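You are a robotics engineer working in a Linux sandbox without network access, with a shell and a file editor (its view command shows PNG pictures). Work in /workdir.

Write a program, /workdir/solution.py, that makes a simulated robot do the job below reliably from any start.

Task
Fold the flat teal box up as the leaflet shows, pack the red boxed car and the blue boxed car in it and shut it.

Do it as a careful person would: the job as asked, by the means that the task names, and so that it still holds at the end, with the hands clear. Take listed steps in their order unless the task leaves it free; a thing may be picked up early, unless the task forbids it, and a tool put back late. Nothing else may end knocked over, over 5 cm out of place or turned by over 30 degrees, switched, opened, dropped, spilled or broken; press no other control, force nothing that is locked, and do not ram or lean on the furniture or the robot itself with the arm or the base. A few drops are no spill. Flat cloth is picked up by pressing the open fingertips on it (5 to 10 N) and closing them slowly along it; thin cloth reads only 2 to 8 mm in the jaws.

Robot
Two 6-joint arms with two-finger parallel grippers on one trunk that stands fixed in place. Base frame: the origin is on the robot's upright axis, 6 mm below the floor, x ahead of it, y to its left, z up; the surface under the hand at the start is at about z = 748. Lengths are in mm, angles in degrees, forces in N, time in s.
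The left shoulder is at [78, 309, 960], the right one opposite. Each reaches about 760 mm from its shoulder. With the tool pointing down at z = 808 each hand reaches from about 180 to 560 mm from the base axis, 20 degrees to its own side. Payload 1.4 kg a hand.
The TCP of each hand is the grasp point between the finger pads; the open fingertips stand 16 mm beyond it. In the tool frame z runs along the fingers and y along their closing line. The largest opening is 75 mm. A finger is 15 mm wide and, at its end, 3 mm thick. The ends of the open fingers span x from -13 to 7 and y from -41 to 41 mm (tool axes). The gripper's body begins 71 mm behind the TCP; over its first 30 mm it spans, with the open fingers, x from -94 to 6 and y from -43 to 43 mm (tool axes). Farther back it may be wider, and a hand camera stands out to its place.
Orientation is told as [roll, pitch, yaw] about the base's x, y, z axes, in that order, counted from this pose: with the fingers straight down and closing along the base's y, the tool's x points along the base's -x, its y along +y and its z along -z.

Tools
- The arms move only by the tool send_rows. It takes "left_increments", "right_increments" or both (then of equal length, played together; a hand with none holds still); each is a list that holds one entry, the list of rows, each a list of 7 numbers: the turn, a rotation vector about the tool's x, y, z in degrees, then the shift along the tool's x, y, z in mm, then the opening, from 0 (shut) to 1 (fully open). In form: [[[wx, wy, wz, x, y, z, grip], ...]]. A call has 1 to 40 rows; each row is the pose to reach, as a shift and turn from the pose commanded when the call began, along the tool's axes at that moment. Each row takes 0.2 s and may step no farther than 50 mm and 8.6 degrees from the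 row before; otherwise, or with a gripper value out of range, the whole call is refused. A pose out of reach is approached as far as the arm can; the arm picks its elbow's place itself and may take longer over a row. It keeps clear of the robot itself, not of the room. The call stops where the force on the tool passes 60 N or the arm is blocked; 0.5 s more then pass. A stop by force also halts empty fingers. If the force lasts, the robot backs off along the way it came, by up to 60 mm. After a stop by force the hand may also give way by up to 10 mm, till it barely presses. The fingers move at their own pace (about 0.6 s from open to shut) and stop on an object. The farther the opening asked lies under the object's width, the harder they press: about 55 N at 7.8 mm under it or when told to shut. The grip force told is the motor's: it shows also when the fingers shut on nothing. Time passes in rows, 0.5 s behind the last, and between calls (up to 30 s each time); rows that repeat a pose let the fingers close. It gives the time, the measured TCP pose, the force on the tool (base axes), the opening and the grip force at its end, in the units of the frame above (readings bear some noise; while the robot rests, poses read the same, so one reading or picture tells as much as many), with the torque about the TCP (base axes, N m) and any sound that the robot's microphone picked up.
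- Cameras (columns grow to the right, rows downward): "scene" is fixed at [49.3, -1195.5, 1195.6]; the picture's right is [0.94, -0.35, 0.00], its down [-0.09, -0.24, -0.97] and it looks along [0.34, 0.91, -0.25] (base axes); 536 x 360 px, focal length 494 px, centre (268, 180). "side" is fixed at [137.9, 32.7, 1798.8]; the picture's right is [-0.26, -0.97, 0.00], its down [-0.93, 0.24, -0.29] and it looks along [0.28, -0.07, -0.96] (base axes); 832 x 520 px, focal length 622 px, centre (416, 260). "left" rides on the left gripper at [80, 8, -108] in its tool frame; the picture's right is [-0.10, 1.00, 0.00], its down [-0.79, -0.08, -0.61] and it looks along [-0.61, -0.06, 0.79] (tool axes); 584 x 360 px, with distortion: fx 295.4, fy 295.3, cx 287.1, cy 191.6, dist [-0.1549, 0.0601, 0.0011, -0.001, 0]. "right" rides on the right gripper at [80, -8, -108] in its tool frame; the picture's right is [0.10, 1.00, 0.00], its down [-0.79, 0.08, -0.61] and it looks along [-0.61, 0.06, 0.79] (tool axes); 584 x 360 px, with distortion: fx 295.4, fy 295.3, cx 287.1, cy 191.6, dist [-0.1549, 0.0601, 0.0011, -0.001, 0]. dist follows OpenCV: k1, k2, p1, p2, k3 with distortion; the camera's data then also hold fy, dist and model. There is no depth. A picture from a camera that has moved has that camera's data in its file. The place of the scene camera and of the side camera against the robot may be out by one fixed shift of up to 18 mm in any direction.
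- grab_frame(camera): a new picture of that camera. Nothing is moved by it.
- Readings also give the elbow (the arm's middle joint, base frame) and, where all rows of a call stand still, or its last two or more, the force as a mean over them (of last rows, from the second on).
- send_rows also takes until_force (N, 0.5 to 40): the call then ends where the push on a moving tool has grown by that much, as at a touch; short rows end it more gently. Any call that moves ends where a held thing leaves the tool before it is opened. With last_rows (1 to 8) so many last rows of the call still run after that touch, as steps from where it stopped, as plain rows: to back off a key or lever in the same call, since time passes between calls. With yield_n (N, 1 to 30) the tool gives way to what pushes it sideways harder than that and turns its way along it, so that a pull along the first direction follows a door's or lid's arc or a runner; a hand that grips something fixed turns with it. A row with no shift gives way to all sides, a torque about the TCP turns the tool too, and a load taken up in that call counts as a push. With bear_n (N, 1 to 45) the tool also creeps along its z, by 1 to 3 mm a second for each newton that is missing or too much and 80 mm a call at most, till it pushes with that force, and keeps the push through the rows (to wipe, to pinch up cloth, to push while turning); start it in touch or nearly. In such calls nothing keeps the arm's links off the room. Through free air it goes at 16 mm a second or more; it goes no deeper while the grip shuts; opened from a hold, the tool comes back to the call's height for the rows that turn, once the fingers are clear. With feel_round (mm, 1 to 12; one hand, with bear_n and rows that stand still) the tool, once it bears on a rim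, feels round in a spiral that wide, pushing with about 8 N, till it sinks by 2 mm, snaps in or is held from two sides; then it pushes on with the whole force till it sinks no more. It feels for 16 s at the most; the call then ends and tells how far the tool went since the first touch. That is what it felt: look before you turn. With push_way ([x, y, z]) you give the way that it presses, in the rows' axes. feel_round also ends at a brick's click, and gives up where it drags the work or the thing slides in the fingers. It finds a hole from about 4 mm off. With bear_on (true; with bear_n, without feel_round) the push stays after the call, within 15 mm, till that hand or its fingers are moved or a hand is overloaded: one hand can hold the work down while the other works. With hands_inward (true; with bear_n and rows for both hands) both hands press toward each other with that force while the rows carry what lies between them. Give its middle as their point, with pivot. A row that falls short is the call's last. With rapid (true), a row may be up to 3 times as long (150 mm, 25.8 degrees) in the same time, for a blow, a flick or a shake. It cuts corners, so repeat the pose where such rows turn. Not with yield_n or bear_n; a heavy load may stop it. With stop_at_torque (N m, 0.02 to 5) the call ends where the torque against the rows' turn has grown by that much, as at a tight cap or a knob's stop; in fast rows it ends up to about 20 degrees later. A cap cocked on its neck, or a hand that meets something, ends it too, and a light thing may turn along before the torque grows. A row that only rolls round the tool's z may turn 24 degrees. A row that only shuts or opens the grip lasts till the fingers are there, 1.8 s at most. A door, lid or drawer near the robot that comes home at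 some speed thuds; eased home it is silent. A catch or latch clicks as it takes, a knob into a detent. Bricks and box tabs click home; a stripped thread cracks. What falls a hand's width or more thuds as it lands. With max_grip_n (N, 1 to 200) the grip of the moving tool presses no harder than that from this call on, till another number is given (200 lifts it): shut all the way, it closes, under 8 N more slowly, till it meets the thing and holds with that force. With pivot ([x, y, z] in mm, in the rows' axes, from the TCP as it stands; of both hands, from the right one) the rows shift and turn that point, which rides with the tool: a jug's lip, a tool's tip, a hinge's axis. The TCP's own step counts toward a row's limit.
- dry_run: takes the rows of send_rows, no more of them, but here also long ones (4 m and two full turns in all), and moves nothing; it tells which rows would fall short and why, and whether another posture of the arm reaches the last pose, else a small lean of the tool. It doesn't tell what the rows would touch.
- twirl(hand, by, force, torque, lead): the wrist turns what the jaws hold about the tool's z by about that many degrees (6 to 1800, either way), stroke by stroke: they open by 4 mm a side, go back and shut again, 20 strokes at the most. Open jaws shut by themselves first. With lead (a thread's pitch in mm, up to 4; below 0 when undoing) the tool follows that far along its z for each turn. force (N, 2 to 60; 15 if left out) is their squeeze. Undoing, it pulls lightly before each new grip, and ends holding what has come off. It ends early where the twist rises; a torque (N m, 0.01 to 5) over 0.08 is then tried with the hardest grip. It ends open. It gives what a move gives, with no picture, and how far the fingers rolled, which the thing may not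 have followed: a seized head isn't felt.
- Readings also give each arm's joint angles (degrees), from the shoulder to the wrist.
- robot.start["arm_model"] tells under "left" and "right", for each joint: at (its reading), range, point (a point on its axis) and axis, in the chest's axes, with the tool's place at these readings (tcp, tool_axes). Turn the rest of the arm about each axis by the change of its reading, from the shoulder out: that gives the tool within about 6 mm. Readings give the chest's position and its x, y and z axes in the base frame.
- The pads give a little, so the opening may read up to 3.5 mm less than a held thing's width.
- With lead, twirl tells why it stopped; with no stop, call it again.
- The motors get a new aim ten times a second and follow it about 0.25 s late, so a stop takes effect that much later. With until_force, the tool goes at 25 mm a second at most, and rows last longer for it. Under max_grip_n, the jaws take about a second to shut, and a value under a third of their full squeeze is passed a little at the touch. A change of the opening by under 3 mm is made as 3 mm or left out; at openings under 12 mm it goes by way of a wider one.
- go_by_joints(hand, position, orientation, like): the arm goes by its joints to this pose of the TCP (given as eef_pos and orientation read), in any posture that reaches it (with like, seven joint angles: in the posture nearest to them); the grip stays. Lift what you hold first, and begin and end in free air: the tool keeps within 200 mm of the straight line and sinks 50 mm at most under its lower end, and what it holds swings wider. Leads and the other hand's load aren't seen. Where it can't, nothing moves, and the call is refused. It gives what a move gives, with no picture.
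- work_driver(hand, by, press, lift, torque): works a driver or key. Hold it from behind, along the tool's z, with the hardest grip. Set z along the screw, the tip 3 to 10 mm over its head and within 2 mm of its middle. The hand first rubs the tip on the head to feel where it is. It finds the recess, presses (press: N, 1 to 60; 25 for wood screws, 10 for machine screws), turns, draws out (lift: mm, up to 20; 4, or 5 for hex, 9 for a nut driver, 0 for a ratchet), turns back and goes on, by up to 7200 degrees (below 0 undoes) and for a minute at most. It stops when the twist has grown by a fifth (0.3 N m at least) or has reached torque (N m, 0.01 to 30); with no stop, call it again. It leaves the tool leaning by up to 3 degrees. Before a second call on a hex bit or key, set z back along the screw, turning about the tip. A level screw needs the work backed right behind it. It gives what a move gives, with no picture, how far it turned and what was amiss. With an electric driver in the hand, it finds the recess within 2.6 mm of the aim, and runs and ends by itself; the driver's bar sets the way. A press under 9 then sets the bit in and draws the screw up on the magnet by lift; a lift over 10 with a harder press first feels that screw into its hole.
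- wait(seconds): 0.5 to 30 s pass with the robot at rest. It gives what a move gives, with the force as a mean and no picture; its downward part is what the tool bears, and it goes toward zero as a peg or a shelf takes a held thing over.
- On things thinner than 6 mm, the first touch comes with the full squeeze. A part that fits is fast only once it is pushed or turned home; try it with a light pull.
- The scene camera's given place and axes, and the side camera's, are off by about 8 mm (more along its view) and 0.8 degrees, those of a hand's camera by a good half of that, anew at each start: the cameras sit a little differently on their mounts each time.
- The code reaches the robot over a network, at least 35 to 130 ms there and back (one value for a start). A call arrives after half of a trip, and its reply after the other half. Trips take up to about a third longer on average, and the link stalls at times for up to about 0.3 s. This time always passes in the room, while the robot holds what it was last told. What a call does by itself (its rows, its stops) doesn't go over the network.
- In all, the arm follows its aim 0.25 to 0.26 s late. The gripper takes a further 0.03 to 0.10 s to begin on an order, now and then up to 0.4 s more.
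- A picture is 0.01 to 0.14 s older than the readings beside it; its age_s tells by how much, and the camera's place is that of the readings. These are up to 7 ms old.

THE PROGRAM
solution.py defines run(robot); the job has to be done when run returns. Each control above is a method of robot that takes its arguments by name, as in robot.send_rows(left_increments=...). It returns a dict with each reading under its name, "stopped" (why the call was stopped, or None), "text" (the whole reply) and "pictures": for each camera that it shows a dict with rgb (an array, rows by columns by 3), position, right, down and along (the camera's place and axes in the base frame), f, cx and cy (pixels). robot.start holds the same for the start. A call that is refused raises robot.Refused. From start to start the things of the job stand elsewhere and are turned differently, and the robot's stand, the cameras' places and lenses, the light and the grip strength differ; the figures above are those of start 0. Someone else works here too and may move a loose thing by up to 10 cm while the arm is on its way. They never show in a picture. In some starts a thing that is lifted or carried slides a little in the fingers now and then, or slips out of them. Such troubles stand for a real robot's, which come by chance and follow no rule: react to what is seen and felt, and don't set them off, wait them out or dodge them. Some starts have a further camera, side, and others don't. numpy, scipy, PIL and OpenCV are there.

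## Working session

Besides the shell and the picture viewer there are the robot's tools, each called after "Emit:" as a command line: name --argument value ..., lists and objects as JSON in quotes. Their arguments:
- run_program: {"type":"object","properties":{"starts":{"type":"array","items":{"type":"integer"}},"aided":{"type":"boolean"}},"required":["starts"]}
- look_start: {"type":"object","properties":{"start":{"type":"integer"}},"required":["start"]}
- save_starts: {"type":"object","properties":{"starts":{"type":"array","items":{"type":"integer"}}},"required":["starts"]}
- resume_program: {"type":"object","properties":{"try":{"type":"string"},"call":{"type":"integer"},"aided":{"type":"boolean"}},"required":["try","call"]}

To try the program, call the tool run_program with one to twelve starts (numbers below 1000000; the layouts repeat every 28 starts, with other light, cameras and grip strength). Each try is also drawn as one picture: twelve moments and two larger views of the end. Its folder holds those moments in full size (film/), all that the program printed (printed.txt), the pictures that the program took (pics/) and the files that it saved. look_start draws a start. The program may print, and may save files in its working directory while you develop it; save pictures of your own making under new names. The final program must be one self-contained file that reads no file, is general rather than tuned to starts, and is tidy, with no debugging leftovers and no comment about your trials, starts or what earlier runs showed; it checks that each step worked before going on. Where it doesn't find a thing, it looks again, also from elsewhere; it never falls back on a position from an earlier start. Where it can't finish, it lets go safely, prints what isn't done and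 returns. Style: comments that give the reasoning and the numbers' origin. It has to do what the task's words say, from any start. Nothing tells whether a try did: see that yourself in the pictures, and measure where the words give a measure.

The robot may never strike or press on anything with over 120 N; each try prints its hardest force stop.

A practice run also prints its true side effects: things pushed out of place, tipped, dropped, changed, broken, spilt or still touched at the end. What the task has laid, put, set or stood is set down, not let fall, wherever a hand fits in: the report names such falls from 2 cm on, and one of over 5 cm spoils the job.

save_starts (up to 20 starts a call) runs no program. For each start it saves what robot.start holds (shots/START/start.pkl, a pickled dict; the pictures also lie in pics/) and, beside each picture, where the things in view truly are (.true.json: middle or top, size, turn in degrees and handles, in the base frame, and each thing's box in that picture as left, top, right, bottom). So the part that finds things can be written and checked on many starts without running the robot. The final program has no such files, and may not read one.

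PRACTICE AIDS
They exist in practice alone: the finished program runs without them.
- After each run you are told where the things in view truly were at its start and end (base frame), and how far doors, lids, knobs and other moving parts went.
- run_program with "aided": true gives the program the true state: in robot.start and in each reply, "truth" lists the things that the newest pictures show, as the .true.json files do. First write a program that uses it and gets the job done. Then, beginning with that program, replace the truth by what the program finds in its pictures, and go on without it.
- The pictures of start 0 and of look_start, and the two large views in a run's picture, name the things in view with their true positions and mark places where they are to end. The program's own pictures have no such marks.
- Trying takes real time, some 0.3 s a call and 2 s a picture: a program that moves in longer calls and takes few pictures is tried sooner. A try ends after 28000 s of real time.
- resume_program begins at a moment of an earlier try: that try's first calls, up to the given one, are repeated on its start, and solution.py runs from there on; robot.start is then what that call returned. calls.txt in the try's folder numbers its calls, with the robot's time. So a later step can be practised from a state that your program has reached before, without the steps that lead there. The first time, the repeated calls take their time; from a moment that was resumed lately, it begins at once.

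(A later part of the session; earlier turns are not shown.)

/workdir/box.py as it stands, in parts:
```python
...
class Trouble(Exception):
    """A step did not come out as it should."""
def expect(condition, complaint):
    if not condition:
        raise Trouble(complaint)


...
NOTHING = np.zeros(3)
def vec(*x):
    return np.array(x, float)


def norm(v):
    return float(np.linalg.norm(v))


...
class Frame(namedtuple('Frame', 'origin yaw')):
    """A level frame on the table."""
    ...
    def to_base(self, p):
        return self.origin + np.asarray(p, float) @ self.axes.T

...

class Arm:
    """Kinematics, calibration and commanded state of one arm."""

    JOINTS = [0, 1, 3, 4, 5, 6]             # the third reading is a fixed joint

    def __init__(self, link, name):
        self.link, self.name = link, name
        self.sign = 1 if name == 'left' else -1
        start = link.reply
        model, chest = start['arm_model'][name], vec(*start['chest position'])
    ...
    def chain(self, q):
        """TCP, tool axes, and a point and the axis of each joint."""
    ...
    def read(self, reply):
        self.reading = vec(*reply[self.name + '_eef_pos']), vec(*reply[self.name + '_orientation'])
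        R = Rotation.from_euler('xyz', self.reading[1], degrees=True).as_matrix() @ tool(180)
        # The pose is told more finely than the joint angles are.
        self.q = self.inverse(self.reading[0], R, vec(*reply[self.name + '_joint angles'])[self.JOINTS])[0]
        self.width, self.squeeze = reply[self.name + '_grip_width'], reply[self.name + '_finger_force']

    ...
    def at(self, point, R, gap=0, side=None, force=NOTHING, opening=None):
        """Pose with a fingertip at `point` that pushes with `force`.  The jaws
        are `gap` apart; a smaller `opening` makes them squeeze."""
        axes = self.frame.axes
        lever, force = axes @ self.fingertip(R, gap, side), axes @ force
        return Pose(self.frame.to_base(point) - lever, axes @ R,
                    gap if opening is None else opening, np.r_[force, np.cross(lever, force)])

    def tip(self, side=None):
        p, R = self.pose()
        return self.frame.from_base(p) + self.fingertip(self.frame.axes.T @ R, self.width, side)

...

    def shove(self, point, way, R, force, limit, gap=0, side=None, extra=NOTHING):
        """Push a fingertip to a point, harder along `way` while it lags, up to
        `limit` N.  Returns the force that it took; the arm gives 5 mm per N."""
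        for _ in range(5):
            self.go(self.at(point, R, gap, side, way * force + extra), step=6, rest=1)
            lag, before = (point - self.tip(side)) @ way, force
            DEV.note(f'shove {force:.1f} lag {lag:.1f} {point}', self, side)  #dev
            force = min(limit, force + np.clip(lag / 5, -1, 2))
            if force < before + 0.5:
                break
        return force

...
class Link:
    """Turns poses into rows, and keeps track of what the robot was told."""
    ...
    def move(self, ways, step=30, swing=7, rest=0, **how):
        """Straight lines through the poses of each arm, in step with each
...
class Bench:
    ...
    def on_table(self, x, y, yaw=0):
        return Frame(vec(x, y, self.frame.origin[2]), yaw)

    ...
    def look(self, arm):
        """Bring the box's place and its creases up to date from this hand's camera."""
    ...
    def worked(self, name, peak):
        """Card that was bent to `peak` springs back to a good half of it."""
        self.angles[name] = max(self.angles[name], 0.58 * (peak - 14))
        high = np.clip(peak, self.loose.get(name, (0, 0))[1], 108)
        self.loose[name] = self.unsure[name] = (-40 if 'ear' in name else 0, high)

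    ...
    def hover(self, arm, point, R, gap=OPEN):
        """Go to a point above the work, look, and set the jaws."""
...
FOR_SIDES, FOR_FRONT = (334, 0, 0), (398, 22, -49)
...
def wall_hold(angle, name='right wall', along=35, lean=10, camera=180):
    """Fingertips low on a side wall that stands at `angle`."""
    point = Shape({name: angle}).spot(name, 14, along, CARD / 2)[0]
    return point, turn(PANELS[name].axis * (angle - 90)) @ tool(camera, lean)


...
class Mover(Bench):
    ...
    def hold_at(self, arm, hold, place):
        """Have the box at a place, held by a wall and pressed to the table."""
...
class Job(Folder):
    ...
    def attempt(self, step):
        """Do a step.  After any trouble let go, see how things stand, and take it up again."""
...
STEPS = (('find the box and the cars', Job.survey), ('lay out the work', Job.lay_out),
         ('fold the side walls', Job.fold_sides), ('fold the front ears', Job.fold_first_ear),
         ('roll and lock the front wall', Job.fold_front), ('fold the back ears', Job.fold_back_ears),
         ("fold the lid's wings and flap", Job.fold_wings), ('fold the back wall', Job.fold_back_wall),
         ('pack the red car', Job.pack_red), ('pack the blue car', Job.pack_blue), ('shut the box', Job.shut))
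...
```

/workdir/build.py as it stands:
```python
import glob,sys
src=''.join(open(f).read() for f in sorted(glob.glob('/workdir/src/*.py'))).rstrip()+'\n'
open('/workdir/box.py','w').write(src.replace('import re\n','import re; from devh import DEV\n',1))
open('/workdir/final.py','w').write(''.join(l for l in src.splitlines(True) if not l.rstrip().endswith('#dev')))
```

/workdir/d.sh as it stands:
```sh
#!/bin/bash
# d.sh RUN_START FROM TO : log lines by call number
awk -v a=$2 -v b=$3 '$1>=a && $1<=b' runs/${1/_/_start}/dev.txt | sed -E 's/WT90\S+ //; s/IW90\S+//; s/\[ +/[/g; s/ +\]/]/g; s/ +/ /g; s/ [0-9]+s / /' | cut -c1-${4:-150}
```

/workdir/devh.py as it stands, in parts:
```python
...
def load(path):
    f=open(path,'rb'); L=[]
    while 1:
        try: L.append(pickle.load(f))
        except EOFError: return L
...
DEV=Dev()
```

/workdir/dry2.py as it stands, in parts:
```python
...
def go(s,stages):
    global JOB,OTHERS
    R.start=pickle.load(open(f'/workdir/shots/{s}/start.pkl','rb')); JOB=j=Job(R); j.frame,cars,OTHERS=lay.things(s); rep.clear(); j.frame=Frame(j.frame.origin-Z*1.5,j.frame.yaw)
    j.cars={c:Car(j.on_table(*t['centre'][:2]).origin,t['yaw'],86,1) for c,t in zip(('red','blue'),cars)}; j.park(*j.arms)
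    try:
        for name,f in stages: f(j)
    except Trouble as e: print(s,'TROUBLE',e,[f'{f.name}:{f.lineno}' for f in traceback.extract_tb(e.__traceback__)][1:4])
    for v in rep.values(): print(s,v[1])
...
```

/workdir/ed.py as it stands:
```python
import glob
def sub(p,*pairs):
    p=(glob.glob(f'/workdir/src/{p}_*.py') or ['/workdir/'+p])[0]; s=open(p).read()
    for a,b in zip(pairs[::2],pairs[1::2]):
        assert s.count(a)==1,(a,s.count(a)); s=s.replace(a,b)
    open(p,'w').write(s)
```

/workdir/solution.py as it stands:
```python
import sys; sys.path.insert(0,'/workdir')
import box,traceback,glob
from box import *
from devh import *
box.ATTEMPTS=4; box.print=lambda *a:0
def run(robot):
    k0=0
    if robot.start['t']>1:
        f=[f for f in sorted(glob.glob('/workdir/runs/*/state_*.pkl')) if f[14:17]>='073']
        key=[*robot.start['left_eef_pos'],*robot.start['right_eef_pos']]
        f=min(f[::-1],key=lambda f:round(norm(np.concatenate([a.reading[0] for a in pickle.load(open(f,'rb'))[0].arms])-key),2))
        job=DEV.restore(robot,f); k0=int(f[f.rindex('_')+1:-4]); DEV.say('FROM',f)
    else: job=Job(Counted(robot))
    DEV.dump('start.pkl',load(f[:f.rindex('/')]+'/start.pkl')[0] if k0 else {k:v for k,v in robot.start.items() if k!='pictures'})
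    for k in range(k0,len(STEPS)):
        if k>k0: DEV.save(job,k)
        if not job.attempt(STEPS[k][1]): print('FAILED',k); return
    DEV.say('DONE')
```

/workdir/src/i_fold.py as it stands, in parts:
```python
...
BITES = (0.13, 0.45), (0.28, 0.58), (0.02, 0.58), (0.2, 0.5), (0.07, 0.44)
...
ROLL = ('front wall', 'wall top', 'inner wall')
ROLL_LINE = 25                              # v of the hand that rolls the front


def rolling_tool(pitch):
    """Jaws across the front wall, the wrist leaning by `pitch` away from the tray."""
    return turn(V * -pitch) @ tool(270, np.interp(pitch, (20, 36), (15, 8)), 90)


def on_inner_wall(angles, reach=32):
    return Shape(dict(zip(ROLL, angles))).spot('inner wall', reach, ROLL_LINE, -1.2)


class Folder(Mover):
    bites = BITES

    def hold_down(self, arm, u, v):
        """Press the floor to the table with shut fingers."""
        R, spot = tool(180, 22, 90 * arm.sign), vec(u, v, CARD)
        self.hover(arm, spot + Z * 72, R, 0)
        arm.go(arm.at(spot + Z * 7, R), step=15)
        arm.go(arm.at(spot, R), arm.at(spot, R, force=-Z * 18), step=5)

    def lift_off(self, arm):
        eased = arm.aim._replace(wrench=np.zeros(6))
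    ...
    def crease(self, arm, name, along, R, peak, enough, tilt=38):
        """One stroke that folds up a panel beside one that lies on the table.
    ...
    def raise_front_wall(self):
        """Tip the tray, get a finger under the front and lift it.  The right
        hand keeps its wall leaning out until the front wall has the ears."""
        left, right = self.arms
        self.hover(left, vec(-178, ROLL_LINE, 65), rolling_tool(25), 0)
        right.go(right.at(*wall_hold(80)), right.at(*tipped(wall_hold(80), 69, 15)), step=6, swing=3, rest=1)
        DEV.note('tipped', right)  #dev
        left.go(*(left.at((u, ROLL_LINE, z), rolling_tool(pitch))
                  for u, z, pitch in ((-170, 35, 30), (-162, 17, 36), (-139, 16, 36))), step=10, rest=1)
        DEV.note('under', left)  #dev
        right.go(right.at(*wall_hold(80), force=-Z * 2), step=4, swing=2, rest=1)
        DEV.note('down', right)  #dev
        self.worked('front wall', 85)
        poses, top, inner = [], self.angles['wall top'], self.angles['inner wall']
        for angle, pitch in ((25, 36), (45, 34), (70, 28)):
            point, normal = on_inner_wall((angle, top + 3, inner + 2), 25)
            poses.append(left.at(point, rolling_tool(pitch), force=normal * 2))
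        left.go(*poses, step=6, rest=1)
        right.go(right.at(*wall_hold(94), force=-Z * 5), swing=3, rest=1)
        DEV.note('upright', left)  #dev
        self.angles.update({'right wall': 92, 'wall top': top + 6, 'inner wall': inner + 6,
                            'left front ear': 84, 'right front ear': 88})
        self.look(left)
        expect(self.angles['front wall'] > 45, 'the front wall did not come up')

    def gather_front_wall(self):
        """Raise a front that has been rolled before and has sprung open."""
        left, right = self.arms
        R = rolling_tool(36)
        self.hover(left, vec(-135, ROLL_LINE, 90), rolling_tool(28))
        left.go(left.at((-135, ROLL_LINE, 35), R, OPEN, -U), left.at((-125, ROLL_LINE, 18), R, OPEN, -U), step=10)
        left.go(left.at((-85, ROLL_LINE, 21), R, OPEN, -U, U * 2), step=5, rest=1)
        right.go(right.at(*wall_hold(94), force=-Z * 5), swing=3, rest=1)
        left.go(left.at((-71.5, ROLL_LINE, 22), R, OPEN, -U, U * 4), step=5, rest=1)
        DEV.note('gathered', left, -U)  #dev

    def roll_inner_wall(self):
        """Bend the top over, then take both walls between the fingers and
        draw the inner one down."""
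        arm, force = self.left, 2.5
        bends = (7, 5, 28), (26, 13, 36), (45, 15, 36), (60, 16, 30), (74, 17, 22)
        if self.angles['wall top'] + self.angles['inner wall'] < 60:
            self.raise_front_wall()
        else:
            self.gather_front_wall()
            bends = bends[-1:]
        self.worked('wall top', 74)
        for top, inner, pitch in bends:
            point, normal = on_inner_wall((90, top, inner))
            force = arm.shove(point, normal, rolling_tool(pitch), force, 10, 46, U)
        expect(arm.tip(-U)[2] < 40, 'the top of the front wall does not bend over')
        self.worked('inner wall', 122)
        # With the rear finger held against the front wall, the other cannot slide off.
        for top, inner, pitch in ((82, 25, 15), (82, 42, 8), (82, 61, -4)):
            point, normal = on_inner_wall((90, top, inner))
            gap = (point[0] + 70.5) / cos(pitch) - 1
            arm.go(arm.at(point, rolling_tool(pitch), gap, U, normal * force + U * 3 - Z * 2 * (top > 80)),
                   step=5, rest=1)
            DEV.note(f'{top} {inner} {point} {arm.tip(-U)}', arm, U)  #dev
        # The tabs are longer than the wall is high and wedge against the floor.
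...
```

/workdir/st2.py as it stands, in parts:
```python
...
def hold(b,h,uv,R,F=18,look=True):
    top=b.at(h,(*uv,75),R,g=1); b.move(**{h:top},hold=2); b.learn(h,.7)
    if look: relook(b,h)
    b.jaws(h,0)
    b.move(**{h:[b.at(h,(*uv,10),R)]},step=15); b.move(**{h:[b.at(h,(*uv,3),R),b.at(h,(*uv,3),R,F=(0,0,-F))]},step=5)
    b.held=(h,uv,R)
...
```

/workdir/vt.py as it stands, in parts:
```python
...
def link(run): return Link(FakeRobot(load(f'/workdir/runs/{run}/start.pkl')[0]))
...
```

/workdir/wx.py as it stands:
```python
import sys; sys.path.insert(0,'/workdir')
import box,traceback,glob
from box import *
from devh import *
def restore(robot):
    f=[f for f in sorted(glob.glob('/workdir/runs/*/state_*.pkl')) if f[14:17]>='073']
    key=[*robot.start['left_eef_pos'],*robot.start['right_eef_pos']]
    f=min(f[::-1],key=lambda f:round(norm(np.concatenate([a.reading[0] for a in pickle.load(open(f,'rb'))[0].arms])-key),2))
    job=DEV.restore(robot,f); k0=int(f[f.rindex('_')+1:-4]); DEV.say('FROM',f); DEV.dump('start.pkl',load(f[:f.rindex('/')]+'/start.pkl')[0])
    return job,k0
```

```bash
cd /workdir && cat > e2.py <<'EOF'
from ed import sub
sub('b','''    def shove(self, point, way, R, force, limit, gap=0, side=None, extra=NOTHING):
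        """Push a fingertip to a point, harder along `way` while it lags, up to
        `limit` N.  Returns the force that it took; the arm gives 5 mm per N."""
        for _ in range(5):
            self.go(self.at(point, R, gap, side, way * force + extra), step=6, rest=1)
''','''    def shove(self, point, way, R, force, limit, gap, side, holds=()):
        """Push a fingertip to a point, harder along `way` while it lags, up to
        `limit` N.  Returns the force that it took; the arm gives 5 mm per N.
        `holds` has the arm and pose of a hand that keeps the box from sliding."""
        for _ in range(5):
            push = self.at(point, R, gap, side, way * force)
            self.link.move({self: [push], **{arm: [braced(hold, push)] for arm, hold in holds}}, step=6, rest=1)
''','''class Arm:
''','''def braced(hold, push):
    """The hold, taking up most of the level part of the other hand's push."""
    force = -0.8 * push.wrench[:3] * (1, 1, 0)
    return hold._replace(wrench=hold.wrench + np.r_[force, np.cross(push.p - hold.p, force) * Z])


class Arm:
''')
s=open('src/i_fold.py').read()
a=s.index("    def gather_front_wall(self):"); b=s.index("        self.worked('inner wall', 122)")
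new='''    def gather_front_wall(self):
        """Push up a front that was raised before and has sunk back.  Where it
        is curled too far for the leading finger, the rear one meets it."""
        left, right = self.arms
        self.hover(left, vec(-165, ROLL_LINE, 90), rolling_tool(25), 46)
        left.go(*(left.at((u, ROLL_LINE, z), rolling_tool(pitch), 46, U, U * push)
                  for u, z, pitch, push in ((-148, 54, 28, 0), (-115, 54, 36, 1), (-88, 62, 36, 2))), step=7, rest=1)
        right.go(right.at(*wall_hold(94), force=-Z * 5), swing=3, rest=1)
        DEV.note('gathered', left, U)  #dev

    def bend_wall_top(self):
        """Push the upright front over, along an arc about its top crease.
        Returns the force that this takes."""
        left, right = self.arms
        holds, force = [(right, right.aim)], 2.5
        for top, inner, pitch in [bend for bend in BENDS if bend[0] >= self.curled - 29]:
            point = on_inner_wall((90, top, inner))[0]
            way = on_inner_wall((90, top - 8, inner))[1]    # the card trails, and the finger must not slide down it
            self.worked('wall top', top)
            force = left.shove(point, way, rolling_tool(pitch), force, 10, 46, U, holds)
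            expect(norm((left.tip(U) - point)[::2]) < 13, 'the top of the front wall does not bend over')
            self.curled = max(self.curled, top)
        return force

    def roll_inner_wall(self):
        """Bend the top over, then take both walls between the fingers and
        draw the inner one down."""
        if self.angles['front wall'] < 25:
            self.raise_front_wall()
        else:
            self.gather_front_wall()
        arm, force = self.left, self.bend_wall_top()
'''
open('src/i_fold.py','w').write(s[:a]+new+s[b:])
sub('i',"    bites = BITES\n","    bites = BITES\n    curled = 0                              # how far the wall's top has been bent\n",
"ROLL_LINE = 25                              # v of the hand that rolls the front\n","""ROLL_LINE = 25                              # v of the hand that rolls the front
# Angles of the wall's top and of the inner wall as the front is pushed over, and the hand's pitch.
BENDS = (7, 5, 28), (19, 11, 36), (32, 13, 36), (45, 15, 36), (60, 16, 30), (74, 17, 22)
""")
EOF
python e2.py && python build.py && cat > w_front.py <<'EOF'
import sys; sys.path.insert(0,'/workdir')
from wx import *
box.ATTEMPTS=6; box.print=lambda *a:0
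faults=['upright','82 42','pinched']
note=DEV.note
def note2(tag,arm=None,*a):
    note(tag,arm,*a)
    if faults and tag.startswith(faults[0]) and arm is not None and arm.name=='left':
        faults.pop(0); raise Trouble('injected')
DEV.note=note2
def run(robot):
    job,k=restore(robot); print(job.attempt(Job.fold_front))
EOF
cp w_front.py solution.py; cat > t31.py <<'EOF'
from dry2 import *
import dry2; dry2.ALL=True
def again(j):
    j.angles.update({'front wall':50,'wall top':8,'inner wall':2}); j.gather_front_wall(); j.bend_wall_top()
def pre(j):
    dry2.rep.clear(); j.hold_at(j.right, wall_hold(80), FOR_FRONT)
go(6,list(STEPS[1:4])+[('',pre),('',again)])
EOF
python t31.py
```

```text
(no output)
```

Emit:
resume_program --try "081_start7" --call 152 --aided true

```text
start 7: the program ran to its end; ended at 733 s after 231 calls; force stops 0; side effects: none; picture: runs/085_start7/film.png
truly, at the start (base frame, mm): flat teal box middle [393.0, -36.0, 733.0], turned -126.0 degrees; boxed car middle [394.0, 193.0, 745.0], turned 61.0 degrees; flat teal box inside top [395.0, -37.0, 734.0], turned -126.0 degrees; boxed car middle [303.0, -206.0, 745.0], turned 164.0 degrees; flat teal box wall top middle [300.0, 32.0, 733.0], turned to -0.0 degrees (shut 90.0, open 0.0); flat teal box inner wall middle [280.0, 46.0, 733.0], turned to 0.0 degrees (shut 90.0, open 0.0); flat teal box right back ear middle [408.0, -168.0, 733.0], turned to 0.0 degrees (shut 90.0, open 0.0); flat teal box front wall middle [320.0, 17.0, 733.0], turned to -0.0 degrees (shut 90.0, open 0.0); flat teal box right side middle [335.0, -116.0, 733.0], turned to 0.0 degrees (shut 90.0, open 0.0); flat teal box left front ear middle [376.0, 98.0, 733.0], turned to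 -0.0 degrees (shut 90.0, open 0.0); flat teal box left side middle [451.0, 43.0, 733.0], turned to 0.0 degrees (shut 90.0, open 0.0); flat teal box back wall middle [467.0, -90.0, 733.0], turned to -0.0 degrees (shut 90.0, open 0.0); flat teal box right lid wing middle [486.0, -213.0, 733.0], turned to 0.0 degrees (shut 90.0, open 0.0); flat teal box right front ear middle [261.0, -61.0, 733.0], turned to -0.0 degrees (shut 90.0, open 0.0); flat teal box lid middle [536.0, -140.0, 733.0], turned to -0.0 degrees (shut 90.0, open 0.0); flat teal box left back ear middle [524.0, -10.0, 733.0], turned to 0.0 degrees (shut 90.0, open 0.0)
truly, at the end (base frame, mm): flat teal box middle [418.0, 40.0, 733.0], turned -140.0 degrees; boxed car middle [485.0, 215.0, 745.0], turned 1.0 degrees; flat teal box inside top [419.0, 39.0, 734.0], turned -140.0 degrees; boxed car middle [247.0, -252.0, 745.0], turned -90.0 degrees; battery cover middle [341.0, 369.0, 745.0], turned -96.0 degrees; flat teal box wall top middle [357.0, 114.0, 770.0], turned to 26.9 degrees (shut 90.0, open 0.0); flat teal box inner wall middle [367.0, 101.0, 785.0], turned to 66.8 degrees (shut 90.0, open 0.0); crank pulley middle [317.0, -392.0, 740.0], turned -96.0 degrees; square mast middle [484.0, 395.0, 824.0], turned -96.0 degrees; flat teal box left front ear middle [414.0, 126.0, 756.0], turned to 83.7 degrees (shut 90.0, open 0.0); flat teal box front wall middle [365.0, 104.0, 750.0], turned to 51.8 degrees (shut 90.0, open 0.0); intake manifold middle [426.0, -403.0, 743.0], turned -96.0 degrees; flat teal box right front ear middle [326.0, 58.0, 762.0], turned to 75.5 degrees (shut 90.0, open 0.0); block battery middle [349.0, 448.0, 741.0], turned -96.0 degrees; flat teal box right back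 ear middle [411.0, -83.0, 753.0], turned to -1.0 degrees (shut 90.0, open 0.0); flat teal box right lid wing middle [466.0, -154.0, 733.0], turned to 1.4 degrees (shut 90.0, open 0.0)
truly, parts that move: flat teal box wall top turns from 90 (shut) to 0 (open) degrees: -0 at the start, -0 to 69.7 on the way, 26.9 at the end; flat teal box inner wall turns from 90 (shut) to 0 (open) degrees: 0 at the start, 0 to 118.7 on the way, 66.8 at the end; flat teal box right back ear turns from 90 (shut) to 0 (open) degrees: 0 at the start, -1.5 to 0.2 on the way, -1 at the end; flat teal box front wall turns from 90 (shut) to 0 (open) degrees: -0 at the start, -0 to 90.7 on the way, 51.8 at the end; flat teal box right side turns from 90 (shut) to 0 (open) degrees: 0 at the start, 0 to 134.8 on the way, 69.7 at the end; flat teal box left front ear turns from 90 (shut) to 0 (open) degrees: -0 at the start, -74.9 to 146.9 on the way, 83.7 at the end; flat teal box left side turns from 90 (shut) to 0 (open) degrees: 0 at the start, 0 to 159.8 on the way, 85.6 at the end; flat teal box back wall turns from 90 (shut) to 0 (open) degrees: -0 at the start, -0.5 to 5 on the way, -0 at the end
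False
```

```bash
cd /workdir && ./d.sh 085_7 178 450 150
```

```text
178 down [38.4 -72.5 16.8] 2.2 g55 <404 23 747 -50 10> FW12 IW5 LID2 RS88 RW2 WT6
180 upright [-94.4 23.8 73.7] 0.0 g42 <404 21 733 -50 0> BW0 FW61 LFE83 LID0 LS81 RFE89 RS92
180 TROUBLE injected fold_front:1796 roll_inner_wall:1552 raise_front_wall:1518 note2:9 
190 let go <410 26 733 -50 0> FW30 IW1 LFE77 RFE76 RS70 WT1
192 look l 0.88/336 [0.8 -0.2 0.7 -0.2] FW?30/30~0.7 LS?81/81~1.1 LFE?76/77~0.7 LBE?-39/-37~1.5 RS?70/70~0.8 RFE?75/76~0.9
195 look r 0.95/158 [-1.3 -0.4 -0.2 -0.]
198 look r 0.78/150 [0.1 -0.3 -0.2 -0.3]
201 pinched [35.1 -80.7 16.6] 2.2 g55 <412 27 733 -51 0> 
202 carried [36.7 -76.5 16.8] 2.2 g55 <400 26 733 -49 0> 
206 look l 0.88/227 [-1.1 0.2 -0.5 0.3]
209 gathered [-83. 27.7 67.4] 45.6 g0 <400 25 733 -49 0> FW40 RFE88 RS92
210 shove 2.5 lag -1.8 [-64.1 25. 83.1] [-62.3 27.1 83.] 45.6 g0 <399 27 733 -49 0> FW59 IW2 LFE82 WT3
211 shove 2.1 lag 2.1 [-53.1 25. 80.] [-58. 25.8 73.5] 45.6 g1 
212 shove 2.6 lag 1.5 [-44.6 25. 74.8] [-53.6 24.5 65.4] 45.6 g1 
213 shove 2.9 lag -2.0 [-37.8 25. 67.6] [-51. 23.4 54.8] 45.6 g0 FW55 WT1
213 TROUBLE the top of the front wall does not bend over fold_front:1796 roll_inner_wall:1555 bend_wall_top:1544 
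223 let go <406 33 733 -49 0> FW31 LFE77 RFE76 RS70
225 look l 0.86/322 [-0.5 -0.4 0.8 -0.1] FW?23/31~1.6 WT?16/1~2.4 LS?81/81~1.1 LFE?76/77~0.6 LBE?-36/-36~1.2 RS?69/70~0.9 RFE?75/76~0.9
228 look r 0.97/182 [-2.4 -0.9 -0.1 0.1] FW23/31~3.0 WT16/1~3.0
231 look r 0.72/148 [-0.7 -0.6 -0.1 -0.2] FW23/31~3.0 WT16/1~3.0
234 pinched [35.9 -79.9 16.1] 2.2 g55 <408 34 733 -50 0> 
235 carried [34.8 -76.8 15.8] 2.2 g55 <396 29 733 -48 0> RS68
239 look l 0.88/175 [-1.2 -1.5 0.2 -0.4] FW23/31~1.6 WT16/1~2.5
242 look l 0.84/196 [-2.9 0.7 -0.2 -0.4] FW24/31~1.4 WT15/1~2.4
244 tipped [43.1 -71.6 31.1] 2.2 g55 <402 27 758 -48 14> BW5 LBE-34 LID9 RS78
245 under [-139.8 23.6 17.1] 0.0 g43 
246 down [37.3 -73.4 16.9] 2.2 g55 <399 26 733 -48 0> BW0 LID0
248 upright [-84.7 26.7 75.1] 0.0 g42 <402 24 733 -50 0> FW68 LFE85 RFE89 RS92 WT5
249 look l 0.73/124 [1.2 -1.9 -0.6 0.2] FW?62/68~3.0 WT21/5~3.0
249 TROUBLE the front wall did not come up fold_front:1796 roll_inner_wall:1552 raise_front_wall:1522 
259 let go <409 29 733 -50 0> FW36 LFE77 RFE76 RS70 WT1
261 look l 0.85/322 [-0.6 -0.1 0.8 -0.3] FW?23/36~1.9 WT?19/1~2.6 LS?81/80~1.1 LFE?76/77~0.7 LBE?-35/-34~1.2 RS?69/70~0.9 RFE?75/76~0.9
264 look r 0.95/180 [-2.2 -1.1 0. -0.] FW23/36~3.0 WT19/1~3.0 IW6/1~3.0
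267 look r 0.93/149 [-0.7 -0.4 0. -0.4] FW23/36~3.0 WT19/1~3.0 IW6/1~3.0
270 pinched [35.5 -79.7 16.5] 2.2 g55 <412 30 733 -51 0> 
271 carried [35.7 -76.3 16.1] 2.2 g55 <398 28 733 -49 0> RS68
275 look l 0.87/165 [-0.8 -1.4 0.1 -0.5] FW23/36~1.9 WT19/1~2.6 IW6/1~2.7
278 look l 0.84/196 [-2.5 0.1 -0.5 -0.4] FW24/36~1.6 WT18/1~2.6 IW5/1~2.6
280 tipped [42.3 -71.2 31.6] 2.2 g55 <402 27 757 -48 14> BW4 LID10 RS78
281 under [-140. 23.7 17.8] 0.0 g43 
282 down [36.8 -73.1 16.7] 2.2 g55 <400 26 733 -48 0> BW0 LID0
284 upright [-79.8 27.3 75.4] 0.0 g42 <402 23 733 -50 0> FW74 LFE86 RFE89 RS92 WT4
285 look l 0.62/132 [13.7 -1. -0.5 0.5] FW?48/74~1.6 WT24/4~3.0 IW12/3~3.0
286 shove 2.5 lag -0.4 [-64.1 25. 83.1] [-63.6 26.2 86.] 45.6 g0 <403 24 733 -50 0> FW91 IW12 LFE92 WT15
287 shove 2.4 lag 0.6 [-53.1 25. 80.] [-54. 26.3 79.4] 45.6 g0 LFE93 WT27
288 shove 2.5 lag 2.0 [-44.6 25. 74.8] [-47.8 26. 74.] 45.6 g0 LFE95 WT37
289 shove 3.0 lag 3.6 [-37.8 25. 67.6] [-44.1 25.8 67.2] 45.9 g1 LFE97 WT47
290 shove 3.7 lag 3.1 [-37.8 25. 67.6] [-43.8 25.8 66.8] 45.9 g2 
291 shove 4.3 lag 2.1 [-37.8 25. 67.6] [-43.6 26. 65.7] 45.9 g2 WT49
292 shove 4.7 lag -0.2 [-32.6 25. 58.2] [-41.3 25.9 54.5] 45.9 g2 LFE99 LS84 WT64
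293 shove 4.7 lag -1.7 [-30.3 25. 48.4] [-39.6 25.6 45.6] 45.9 g0 IW26 WT67
294 82 25 [-30.8 25. 38.6] [-83.9 24.5 23.] [-43.7 24.7 31.7] 39.2 g2 IW49 LFE94 LS86
295 82 42 [-34.1 25. 29.7] [-84.1 24.5 22.] [-47.7 24.5 25.5] 34.6 g2 IW60 WT69
295 TROUBLE injected fold_front:1796 roll_inner_wall:1563 note2:9 
305 let go <411 30 733 -51 0> FW51 IW30 LFE84 RFE76 RS70 WT38
307 look l 0.93/417 [0.2 -0.3 0.3 0.6] FW?52/51~0.8 WT?26/38~1.8 IW?43/30~1.9 LS?85/86~1.0 LFE?96/84~1.1 LBE?-34/-33~1.2 RS?70/70~0.7 RFE?76/76~2.2
310 look r 0.96/152 [-1.4 -0.6 -0. 0.7] WT26/38~3.0 IW43/30~3.0 LFE96/84~3.0
313 look r 0.92/145 [0.4 -0.2 -0.1 0.4] WT26/38~3.0 IW43/30~3.0 LFE96/84~3.0
316 pinched [35.3 -79.9 17.8] 2.2 g55 <414 31 733 -51 0> 
317 carried [35.3 -76.4 17.6] 2.2 g55 <399 28 733 -49 0> 
321 look l 0.89/245 [-2. -0.1 -0.6 -0.4] WT26/38~2.9 IW44/30~2.9 LFE96/83~3.0
324 gathered [-79.3 29. 71.4] 45.6 g0 <398 28 733 -49 0> RFE88 RS92
325 shove 2.5 lag 0.7 [-37.8 25. 67.6] [-39.4 27. 67.3] 45.6 g0 FW74 IW33 LFE87 LS83 WT44
326 shove 2.6 lag 0.1 [-32.6 25. 58.2] [-34.2 27.3 57.8] 45.6 g0 FW77 IW38 WT52
327 shove 2.7 lag -0.3 [-30.3 25. 48.4] [-31.4 27.1 48.] 45.6 g0 IW44 WT59
328 82 25 [-30.8 25. 38.6] [-68.7 26.8 26.9] [-28.1 27.1 38.4] 40.2 g0 FW88 IW48 LFE93 WT61
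329 82 42 [-34.1 25. 29.7] [-68. 27.3 25.5] [-31.7 27.4 31.4] 34.8 g1 <399 28 733 -49 0> FW90 IW54 LS86 WT68
330 82 61 [-40.8 25. 21.4] [-68.6 27. 25.7] [-38.6 27. 24.2] 28.1 g3 <399 27 733 -49 0> IW71 WT70
331 forward [-41.6 26.7 21.2] 28.1 g3 IW78
332 pinched [-59.5 25.4 20.] 8.4 g51 <396 28 733 -48 0> IW119 LFE90 LS88 WT61
332 TROUBLE injected fold_front:1796 roll_inner_wall:1571 note2:9 
342 let go <404 33 733 -49 0> FW51 IW64 LFE84 LS86 RFE79 RS72 WT38
344 look l 0.95/359 [-0.7 -0.6 0.1 0.1] FW?53/51~0.8 WT?27/38~1.9 IW?73/64~2.4 LS?85/86~1.1 LFE?59/84~1.2 LBE?-34/-33~1.3 RS?73/72~0.8 RFE?82/79~2.5
347 look r 0.98/217 [-2.2 -0.8 0. 0.3] WT27/38~3.0 IW73/64~3.0 LFE59/84~3.0
350 look r 0.96/150 [-0.5 0.2 -0.3 0.] WT27/38~3.0 IW73/64~3.0 LFE59/84~3.0
353 pinched [35.1 -79.1 17.3] 2.2 g55 <407 35 733 -49 0> 
357 look l 0.85/216 [-3.1 0.2 -0.6 -0.] WT27/38~2.9 IW74/64~3.0 LFE59/83~2.9
360 gathered [-80.7 28.1 69.7] 45.9 g0 <408 36 733 -49 0> RFE88 RS92
361 shove 2.5 lag 2.7 [-37.8 25. 67.6] [-42.4 26.4 67.4] 45.9 g0 <409 36 733 -49 0> FW69 LFE86 LS84
362 shove 3.0 lag 1.9 [-37.8 25. 67.6] [-40.5 26.3 67.8] 45.9 g0 FW71
363 shove 3.4 lag 7.4 [-32.6 25. 58.2] [-34.3 27.7 65.5] 45.9 g0 FW77
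364 shove 4.9 lag 7.1 [-32.6 25. 58.2] [-34.3 28.3 65.1] 45.9 g0 
365 shove 6.3 lag 6.8 [-32.6 25. 58.2] [-34.4 28.4 64.9] 45.9 g0 
366 shove 7.7 lag 6.4 [-32.6 25. 58.2] [-34.3 28.4 64.5] 45.6 g0 
367 shove 9.0 lag 6.3 [-32.6 25. 58.2] [-34.3 28.5 64.4] 45.6 g0 
368 shove 10.0 lag -5.9 [-30.3 25. 48.4] [-39.2 28.6 41.4] 46.2 g1 <411 34 733 -49 0> FW62 IW81 LFE97 LS92 WT42
369 82 25 [-30.8 25. 38.6] [-79.9 28.1 28.8] [-37.9 28.4 39.3] 41.3 g7 <410 35 733 -49 0> FW68 IW95 LFE104 WT28
370 82 42 [-34.1 25. 29.7] [-76.7 28.6 31.7] [-37.1 28.3 37.8] 38.1 g28 <411 34 733 -50 0> FW74 IW115 WT5
371 82 61 [-40.8 25. 21.4] [-79.1 27.9 42.4] [-46.3 27.3 40.4] 30.8 g15 IW103 LFE106 WT18
372 forward [-43.7 27. 40.8] 30.2 g11 IW96 WT25
373 pinched [-37.8 25.5 35.2] 0.0 g40 FW78 IW94 LFE89 WT34
373 TROUBLE the inner wall does not lie against the front wall fold_front:1796 roll_inner_wall:1575 
383 let go <418 40 733 -50 0> FW52 IW67 LFE84 LS86 RFE76 RS70 WT27
```

```bash
cd /workdir; for r in runs/081_start* runs/073_start*; do grep -m1 -A1 " upright " $r/dev.txt | tail -1 | sed -E 's/ +/ /g' | cut -c1-90 | tr '\n' ' '; python - <<EOF
import re,numpy as np
t=open('$r/dev.txt').read()
if ' upright ' in t:
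    a=re.findall(r'<(.*?)>',t[:t.index(' tipped ')])[-1]; i=t.index(' upright '); b=re.findall(r'<(.*?)>',t[:t.index('\n',i)])[-1]
    a,b=[np.array(x.split(),float) for x in (a,b)]; d=b-a; y=np.radians(a[3]); print(' shift',round(d[0]*np.cos(y)+d[1]*np.sin(y),1),round(-d[0]*np.sin(y)+d[1]*np.cos(y),1),d[3])
else: print()
EOF
done
```

```text
164 335s look l 0.99/154 [ 0.9 1.1 -1.4 0.6] FW?63/63~1.7  shift 2.7 3.0 -2.0
191 371s look l 1.00/168 [ 1.9 2.8 -1.9 0.3] FW?62/61~1.7  shift 4.0 3.1 -2.0
170 329s look l 0.86/181 [-1.2 -1.1 -0.6 -0.1] FW?60/60~0.6  shift 4.8 2.4 -2.0
189 363s look l 0.95/190 [ 1. 0.2 -0.2 -0.3] FW?61/60~1.0  shift 6.9 3.2 -2.0
161 312s look l 0.81/177 [ 2.6 1.2 -1.1 -0.6] FW?62/64~0.6  shift 4.0 3.2 -2.0
181 348s look l 0.79/129 [-7.3 0.7 0.1 0. ] FW?64/61~1.7  shift 6.3 2.3 -2.0
161 320s look l 0.96/190 [-0.1 0.1 -2.3 -0.4] FW?61/62~0.6  shift 5.4 3.2 -1.0

513 1214s look l 0.97/156 [-0.1 1.4 -2.2 0.4] FW?62/62~1.7  shift 4.0 3.1 -1.0
156 313s look l 0.93/156 [ 1. 3.9 -0.9 -0.2] FW?62/62~1.7  shift 5.6 1.7 -2.0
181 395s look l 0.74/122 [-5.4 -1.8 0.2 -0.6] FW?65/62~1.7  shift 6.1 4.0 -1.0
191 359s look l 0.97/157 [ 0.8 -0.4 -0.9 -0.7] FW?63/64~1.7  shift 3.8 4.7 -1.0
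156 309s look l 0.89/195 [ 0.6 1.1 -1. -0.9] FW?61/62~0.6  shift 4.1 3.0 -1.0

156 309s look l 0.97/204 [-0. 0.7 -2. -0.2] FW?62/62~0.6  shift 7.0 1.9 -2.0

172 346s look l 0.96/153 [-1.9 0.1 -0.7 -0.2] FW?63/62~1.7  shift 4.7 5.2 -3.0
304 701s look l 0.95/216 [ 0.7 -1.1 -0.1 -0.2] FW?62/60~0.5  shift 6.2 3.9 -2.0
176 339s look l 0.92/172 [ 0.8 -0.3 -1.1 -0.3] FW?63/63~1.7  shift 4.6 4.0 -2.0
164 319s look l 0.95/175 [-1.7 1.8 0.1 0.1] FW?62/62~1.7  shift 7.6 2.8 -2.0
```

```bash
cd /workdir && cat > e3.py <<'EOF'
from ed import sub
s=open('src/i_fold.py').read()
a=s.index("        self.look(left)\n        expect(self.angles['front wall'] > 45"); b=s.index("            point, normal = on_inner_wall((90, top, inner))\n            gap =")
new='''        # The right wrist yields to its wall's spring, which shifts the box by this much.
        left.frame = Frame(left.frame.to_base((5, 3, 0)), left.frame.yaw - 2)
        self.frame = self.on_table(*left.frame.origin[:2], left.frame.yaw)

    def gather_front_wall(self):
        """Push up a front that was curled before and has sunk back."""
        left, right = self.arms
        self.hover(left, vec(-165, ROLL_LINE, 90), rolling_tool(25), 50)
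        left.go(*(left.at((u, ROLL_LINE, 26), rolling_tool(pitch), 50, -U, U * push)
                  for u, pitch, push in ((-170, 30, 0), (-130, 42, 0), (-88, 48, 1))), step=7, rest=1)
        right.go(right.at(*wall_hold(94), force=-Z * 5), swing=3, rest=1)
        DEV.note('gathered', left, -U)  #dev

    def bend_wall_top(self):
        """Push the upright front over, along an arc about its top crease.
        Returns the force that this takes."""
        left, right = self.arms
        holds, force = [(right, right.aim)], 2.5
        for top, inner, pitch in BENDS:
            point = on_inner_wall((90, top, inner))[0]
            way = on_inner_wall((90, top - 8, inner))[1]    # the card trails, and the finger must not slide down it
            force = left.shove(point, way, rolling_tool(pitch), force, 10, 46, U, holds)
            expect(force > 1 and norm((left.tip(U) - point)[::2]) < 13, 'the front wall does not bend over')
            self.worked('wall top', top)
            self.curled = top > 50
        return force

    def roll_inner_wall(self):
        """Bend the top over, then take both walls between the fingers and
        draw the inner one down."""
        arm = self.left
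        if self.curled:
            self.gather_front_wall()
            force, draws = 3, DRAWS
        else:
            self.raise_front_wall()
            force, draws = self.bend_wall_top(), DRAWS[3:]
        self.worked('inner wall', 122)
        # With the rear finger held against the front wall, the other cannot slide off.
        for top, inner, pitch in draws:
'''
open('src/i_fold.py','w').write(s[:a]+new+s[b:])
sub('i',"    curled = 0                              # how far the wall's top has been bent\n","    curled = False                          # whether the front's top crease has been bent\n",
"(60, 16, 30), (74, 17, 22)\n","(60, 16, 30), (74, 17, 22)\nDRAWS = (50, 15, 48), (62, 16, 38), (74, 17, 27), (82, 25, 15), (82, 42, 8), (82, 61, -4)\n",
"# Angles of the wall's top and of the inner wall as the front is pushed over, and the hand's pitch.","# Angles of the wall's top, of the inner wall and of the hand, as the front is pushed over and then drawn down.")
EOF
python e3.py && python build.py && sed -i 's/j.gather_front_wall(); j.bend_wall_top()/j.curled=True; j.roll_inner_wall()/' t31.py && python t31.py; sed -i "s/faults=\['upright','82 42','pinched'\]/faults=['upright','82 25','pinched']/" w_front.py; cp w_front.py solution.py
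```

```text
6 roll_inner_wall:1564 l 1/2 tip[-56.  25.  23.] hands-7
6 roll_inner_wall:1570 l 0/2 tip[-56.  25.  22.] hands-6
6 roll_inner_wall:1572 l 0/12 tip[-59.  25.  21.] hands-7
```

Emit:
resume_program --try "081_start7" --call 152 --aided true

```text
start 7: the program ran to its end; ended at 627 s after 161 calls; force stops 0; side effects: none; picture: runs/086_start7/film.png
truly, at the start (base frame, mm): flat teal box middle [393.0, -36.0, 733.0], turned -126.0 degrees; boxed car middle [394.0, 193.0, 745.0], turned 61.0 degrees; flat teal box inside top [395.0, -37.0, 734.0], turned -126.0 degrees; boxed car middle [303.0, -206.0, 745.0], turned 164.0 degrees; flat teal box wall top middle [300.0, 32.0, 733.0], turned to -0.0 degrees (shut 90.0, open 0.0); flat teal box inner wall middle [280.0, 46.0, 733.0], turned to 0.0 degrees (shut 90.0, open 0.0); flat teal box right back ear middle [408.0, -168.0, 733.0], turned to 0.0 degrees (shut 90.0, open 0.0); flat teal box front wall middle [320.0, 17.0, 733.0], turned to -0.0 degrees (shut 90.0, open 0.0); flat teal box right side middle [335.0, -116.0, 733.0], turned to 0.0 degrees (shut 90.0, open 0.0); flat teal box left front ear middle [376.0, 98.0, 733.0], turned to -0.0 degrees (shut 90.0, open 0.0); flat teal box left side middle [451.0, 43.0, 733.0], turned to 0.0 degrees (shut 90.0, open 0.0); flat teal box back wall middle [467.0, -90.0, 733.0], turned to -0.0 degrees (shut 90.0, open 0.0); flat teal box right lid wing middle [486.0, -213.0, 733.0], turned to 0.0 degrees (shut 90.0, open 0.0); flat teal box right front ear middle [261.0, -61.0, 733.0], turned to -0.0 degrees (shut 90.0, open 0.0); flat teal box lid middle [536.0, -140.0, 733.0], turned to -0.0 degrees (shut 90.0,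 open 0.0); flat teal box left back ear middle [524.0, -10.0, 733.0], turned to 0.0 degrees (shut 90.0, open 0.0)
truly, at the end (base frame, mm): flat teal box middle [411.0, 30.0, 733.0], turned -140.0 degrees; boxed car middle [485.0, 215.0, 745.0], turned 1.0 degrees; flat teal box inside top [412.0, 28.0, 734.0], turned -140.0 degrees; boxed car middle [247.0, -252.0, 745.0], turned -90.0 degrees; flat teal box right back ear middle [409.0, -89.0, 754.0], turned to -1.1 degrees (shut 90.0, open 0.0); flat teal box right lid wing middle [458.0, -164.0, 733.0], turned to 1.4 degrees (shut 90.0, open 0.0); flat teal box right side middle [352.0, -19.0, 754.0], turned to 88.9 degrees (shut 90.0, open 0.0); flat teal box back wall middle [469.0, -40.0, 733.0], turned to -0.1 degrees (shut 90.0, open 0.0); flat teal box lid middle [523.0, -106.0, 733.0], turned to 0.0 degrees (shut 90.0, open 0.0); battery cover middle [341.0, 369.0, 745.0], turned -96.0 degrees; flat teal box lid flap middle [575.0, -168.0, 733.0], turned to 0.0 degrees (shut 90.0, open 0.0); flat teal box right front ear middle [330.0, 49.0, 755.0], turned to 89.5 degrees (shut 90.0, open 0.0); flat teal box wall top middle [369.0, 81.0, 776.0], turned to 86.0 degrees (shut 90.0, open 0.0); square mast middle [484.0, 395.0, 824.0], turned -96.0 degrees; flat teal box left back ear middle [535.0, 22.0, 754.0], turned to -34.2 degrees (shut 90.0, open 0.0); flat teal box inner wall middle [371.0, 78.0, 755.0], turned to 93.0 degrees (shut 90.0, open 0.0)
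truly, parts that move: flat teal box wall top turns from 90 (shut) to 0 (open) degrees: -0 at the start, -0 to 98.4 on the way, 86 at the end; flat teal box inner wall turns from 90 (shut) to 0 (open) degrees: 0 at the start, 0 to 118 on the way, 93 at the end; flat teal box right back ear turns from 90 (shut) to 0 (open) degrees: 0 at the start, -1.5 to 0 on the way, -1.1 at the end; flat teal box front wall turns from 90 (shut) to 0 (open) degrees: -0 at the start, -0 to 90.7 on the way, 89.3 at the end; flat teal box right side turns from 90 (shut) to 0 (open) degrees: 0 at the start, 0 to 92.1 on the way, 88.9 at the end; flat teal box left front ear turns from 90 (shut) to 0 (open) degrees: -0 at the start, -37.2 to 146.5 on the way, 89.5 at the end; flat teal box left side turns from 90 (shut) to 0 (open) degrees: 0 at the start, 0 to 93.4 on the way, 88.9 at the end; flat teal box back wall turns from 90 (shut) to 0 (open) degrees: -0 at the start, -1.3 to 5 on the way, -0.1 at the end
True
```

```bash
cd /workdir && ls runs | tail -1; ./d.sh 086_7 178 450 140 | grep -v " look "
```

```text
086_start7
178 down [37.9 -72. 17.6] 2.2 g55 <404 24 747 -50 10> FW11 IW5 LID2 RS88 RW2 WT6
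180 upright [-94.4 23.8 72.6] 0.0 g42 <405 22 733 -50 0> BW0 FW60 LFE83 LID0 LS81 RFE89 RS92
180 TROUBLE injected fold_front:1799 roll_inner_wall:1557 raise_front_wall:1519 note2:9 
190 let go <412 27 733 -50 0> FW29 IW1 LFE76 RFE76 RS70 WT1
201 pinched [35.1 -80.8 16.6] 2.2 g55 <413 28 733 -51 0> 
202 carried [36.7 -76.9 16.4] 2.2 g55 <399 26 733 -49 0> 
208 tipped [42.9 -70.6 31.8] 2.2 g55 <403 28 757 -48 14> BW5 LBE-35 LID9 RS78
209 under [-140.9 23.5 15.9] 0.0 g42 
210 down [36.8 -72.5 17.] 2.2 g55 <400 27 733 -48 0> BW0 LID0
212 upright [-93.1 25.6 73.2] 0.0 g42 <402 23 733 -50 0> FW64 IW4 LFE83 RFE89 RS92 WT5
213 shove 2.5 lag -2.0 [-64.1 25. 83.1] [-61.9 26.1 85.8] 46.2 g0 <402 25 733 -50 0> FW91 IW6 LFE91 WT7
214 shove 2.1 lag 2.3 [-53.1 25. 80.] [-56.9 24.7 76.9] 45.9 g0 IW10 WT13
215 shove 2.6 lag 2.3 [-44.6 25. 74.8] [-48.9 24.9 73.] 46.2 g0 IW13 LFE93 WT24
216 shove 3.0 lag 0.9 [-37.8 25. 67.6] [-41.6 25. 65.8] 46.2 g0 LFE96 WT41
217 shove 3.2 lag 0.0 [-32.6 25. 58.2] [-36.5 25. 56.7] 46.2 g0 LFE99 WT58
218 shove 3.2 lag 2.8 [-30.3 25. 48.4] [-35.3 25.1 50.7] 46.2 g0 IW17 LS84 WT66
219 shove 3.8 lag 2.6 [-30.3 25. 48.4] [-35.4 25.3 50.4] 46.2 g0 
220 shove 4.3 lag 0.8 [-30.3 25. 48.4] [-35.3 25.3 48.6] 46.2 g0 IW18 WT69
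221 82 25 [-30.8 25. 38.6] [-72.9 26. 24.4] [-32.2 26.2 35.4] 40.2 g0 IW40 LFE94 LS86 WT71
221 TROUBLE injected fold_front:1799 roll_inner_wall:1566 note2:9 
231 let go <409 31 733 -50 0> FW51 IW17 LFE84 RFE76 RS70 WT38
242 pinched [36. -79.5 17.2] 2.2 g55 <412 33 733 -50 0> 
243 carried [35.7 -75.6 16.8] 2.2 g55 <398 29 733 -49 0> 
250 gathered [-86.9 26.2 27.9] 50.0 g0 <400 26 733 -49 0> FW72 IW19 LFE86 LS83 RFE89 RS92 WT45
251 50 15 [-35.9 25. 64.8] [-67.3 29.1 26.5] [-32.9 29. 65.5] 50.0 g0 FW83 LFE88
252 62 16 [-32.2 25. 56.9] [-65.9 28.8 26.2] [-27.7 28.8 57.] 47.0 g0 FW88 IW23 LFE92 WT54
253 74 17 [-30.3 25. 48.4] [-64.3 28.8 28.6] [-23.6 28.9 50.8] 44.3 g0 <401 26 733 -49 0> FW90 IW26 LFE97 WT59
254 82 25 [-30.8 25. 38.6] [-64.9 29.3 26.7] [-23.4 29.5 39.2] 41.3 g0 IW33 LS86 WT70
255 82 42 [-34.1 25. 29.7] [-65.9 30. 22.7] [-27.7 30.3 29.1] 36.7 g0 LFE93 LS89 WT87
256 82 61 [-40.8 25. 21.4] [-66.1 29.1 23.1] [-34.9 29.1 21.8] 29.2 g1 <401 25 733 -49 0> IW40 LFE90 WT98
257 forward [-37.6 28.9 18.2] 29.4 g3 IW46
258 pinched [-55.8 26.6 21.7] 8.4 g46 <398 25 733 -48 0> IW118 WT62
258 TROUBLE injected fold_front:1799 roll_inner_wall:1574 note2:9 
268 let go <404 28 733 -49 0> FW50 IW60 LFE83 LS86 RFE85 RS76 WT48
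279 pinched [34.5 -79.5 15.3] 2.2 g55 <405 29 733 -49 0> 
286 gathered [-88.3 25.9 26.4] 50.0 g0 <409 30 733 -50 0> FW53 RFE88 RS92
287 50 15 [-35.9 25. 64.8] [-75. 26.5 19.6] [-39.2 26.7 57.6] 50.2 g0 FW68 LFE85 LS83
288 62 16 [-32.2 25. 56.9] [-73.6 26.7 18.4] [-34.3 27.3 48.] 47.2 g0 <410 30 733 -50 0> IW62 WT50
289 74 17 [-30.3 25. 48.4] [-72.9 27. 21.2] [-32. 27.5 41.5] 43.7 g1 FW73 IW67 LFE88 LS87 WT51
290 82 25 [-30.8 25. 38.6] [-71.6 27.8 20.9] [-32.3 28.2 31.3] 38.6 g0 FW78 IW75 LS89 WT54
291 82 42 [-34.1 25. 29.7] [-69.5 29.2 17.2] [-32.5 29.4 22.6] 35.4 g1 FW83 IW81 WT57
292 82 61 [-40.8 25. 21.4] [-70.8 28.6 16.5] [-41.9 28.6 14.5] 27.0 g1 FW88 IW88 LFE89 LS88 WT67
293 forward [-43.8 27.9 14.6] 27.3 g1 FW89 IW90
294 pinched [-58.8 26.3 17.] 8.4 g45 <408 30 733 -49 0> IW117 WT62
299 on [-74.6 -54. 47.2] 0.0 g5 <409 30 734 -49 1> 
300 pressed [-72.9 -55.6 43.9] 0.0 g5 
301 NOTE ['heard: click, click']
301 anew [-58.3 29.9 15.4] 12.4 g1 <411 27 733 -50 0> IW98 RS89 WT81
302 anew [-59. 29.3 13.6] 8.6 g55 <411 26 734 -50 1> 
303 anew [-57.7 30. 13.6] 12.7 g0 <411 27 734 -50 1> 
304 anew [-58.4 30.1 13.5] 8.6 g55 <412 26 734 -50 1> 
306 let go [-70.8 -55.3 41.6] 0.0 g6 
307 locked [-53.1 -65.2 84.3] 0.0 g5 <411 27 733 -50 0> 
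311 home [-74.1 -12.3 40.] 0.0 g6 <412 28 733 -50 0> IW95 WT86
312 off [-54. -10. 84.3] 0.0 g6 <411 30 733 -50 0> IW93
```

```bash
cd /workdir && python - <<'EOF'
from ed import sub
sub('i',"force, draws = 3, DRAWS","force, draws = 2, DRAWS")
EOF
cat > t32.py <<'EOF'
import sys,glob; from devh import *; import box; from box import *
class R: pass
def balls(a,q):
    p,R_,j,_=a.chain(q); return np.array([(*(p+R_@vec(x,0,z)),r) for x,z,r in HAND_BALLS]+[(*c,40) for c in np.linspace(j[2],j[3],6)])
def gap(A,B): return (np.linalg.norm(A[:,None,:3]-B[:,:3],axis=2)-A[:,None,3]-B[:,3])
R.start=load('runs/081_start7/start.pkl')[0]; l=Link(R); L={e['n']:e for e in load('runs/081_start7/log.pkl')}
e=L[207]; B=balls(l.arms[1],e['right']['q']); print(B.round())
for k,q in enumerate(e['left']['path']): g=gap(balls(l.arms[0],q),B); print(k+1,l.arms[0].chain(q)[0].round(),g.min().round(),np.unravel_index(g.argmin(),g.shape))
EOF
python t32.py | sed 's/np.int64//g'; grep -l "meet the other" runs/*/dev.txt | tr '\n' ' '
```

```text
[[ 321. -261.  978.   45.]
 [ 334. -256. 1022.   62.]
 [ 320. -262. 1085.   42.]
 [ 309. -267. 1134.   45.]
 [ 208. -312. 1045.   28.]
 [ 248. -294. 1076.   25.]
 [  47. -302. 1222.   40.]
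 [  97. -295. 1216.   40.]
 [ 146. -288. 1210.   40.]
 [ 196. -281. 1204.   40.]
 [ 246. -275. 1199.   40.]
 [ 295. -268. 1193.   40.]]
1 [321. 253. 949.] 376.0 ((1), (1))
2 [337. 236. 950.] 356.0 ((1), (1))
3 [353. 217. 950.] 335.0 ((1), (1))
4 [366. 195. 947.] 312.0 ((1), (1))
5 [377. 172. 942.] 287.0 ((1), (1))
6 [386. 147. 936.] 261.0 ((1), (1))
7 [392. 121. 927.] 234.0 ((1), (1))
8 [396.  94. 918.] 206.0 ((1), (1))
9 [396.  66. 906.] 178.0 ((1), (1))
10 [393.  39. 893.] 145.0 ((3), (1))
11 [387.  12. 879.] 109.0 ((3), (1))
12 [378. -14. 863.] 75.0 ((3), (1))
13 [366. -39. 847.] 43.0 ((3), (1))
14 [351. -62. 829.] 18.0 ((3), (1))
15 [351. -62. 829.] 18.0 ((3), (1))
16 [351. -62. 829.] 18.0 ((3), (1))
runs/081_start7/dev.txt 
```

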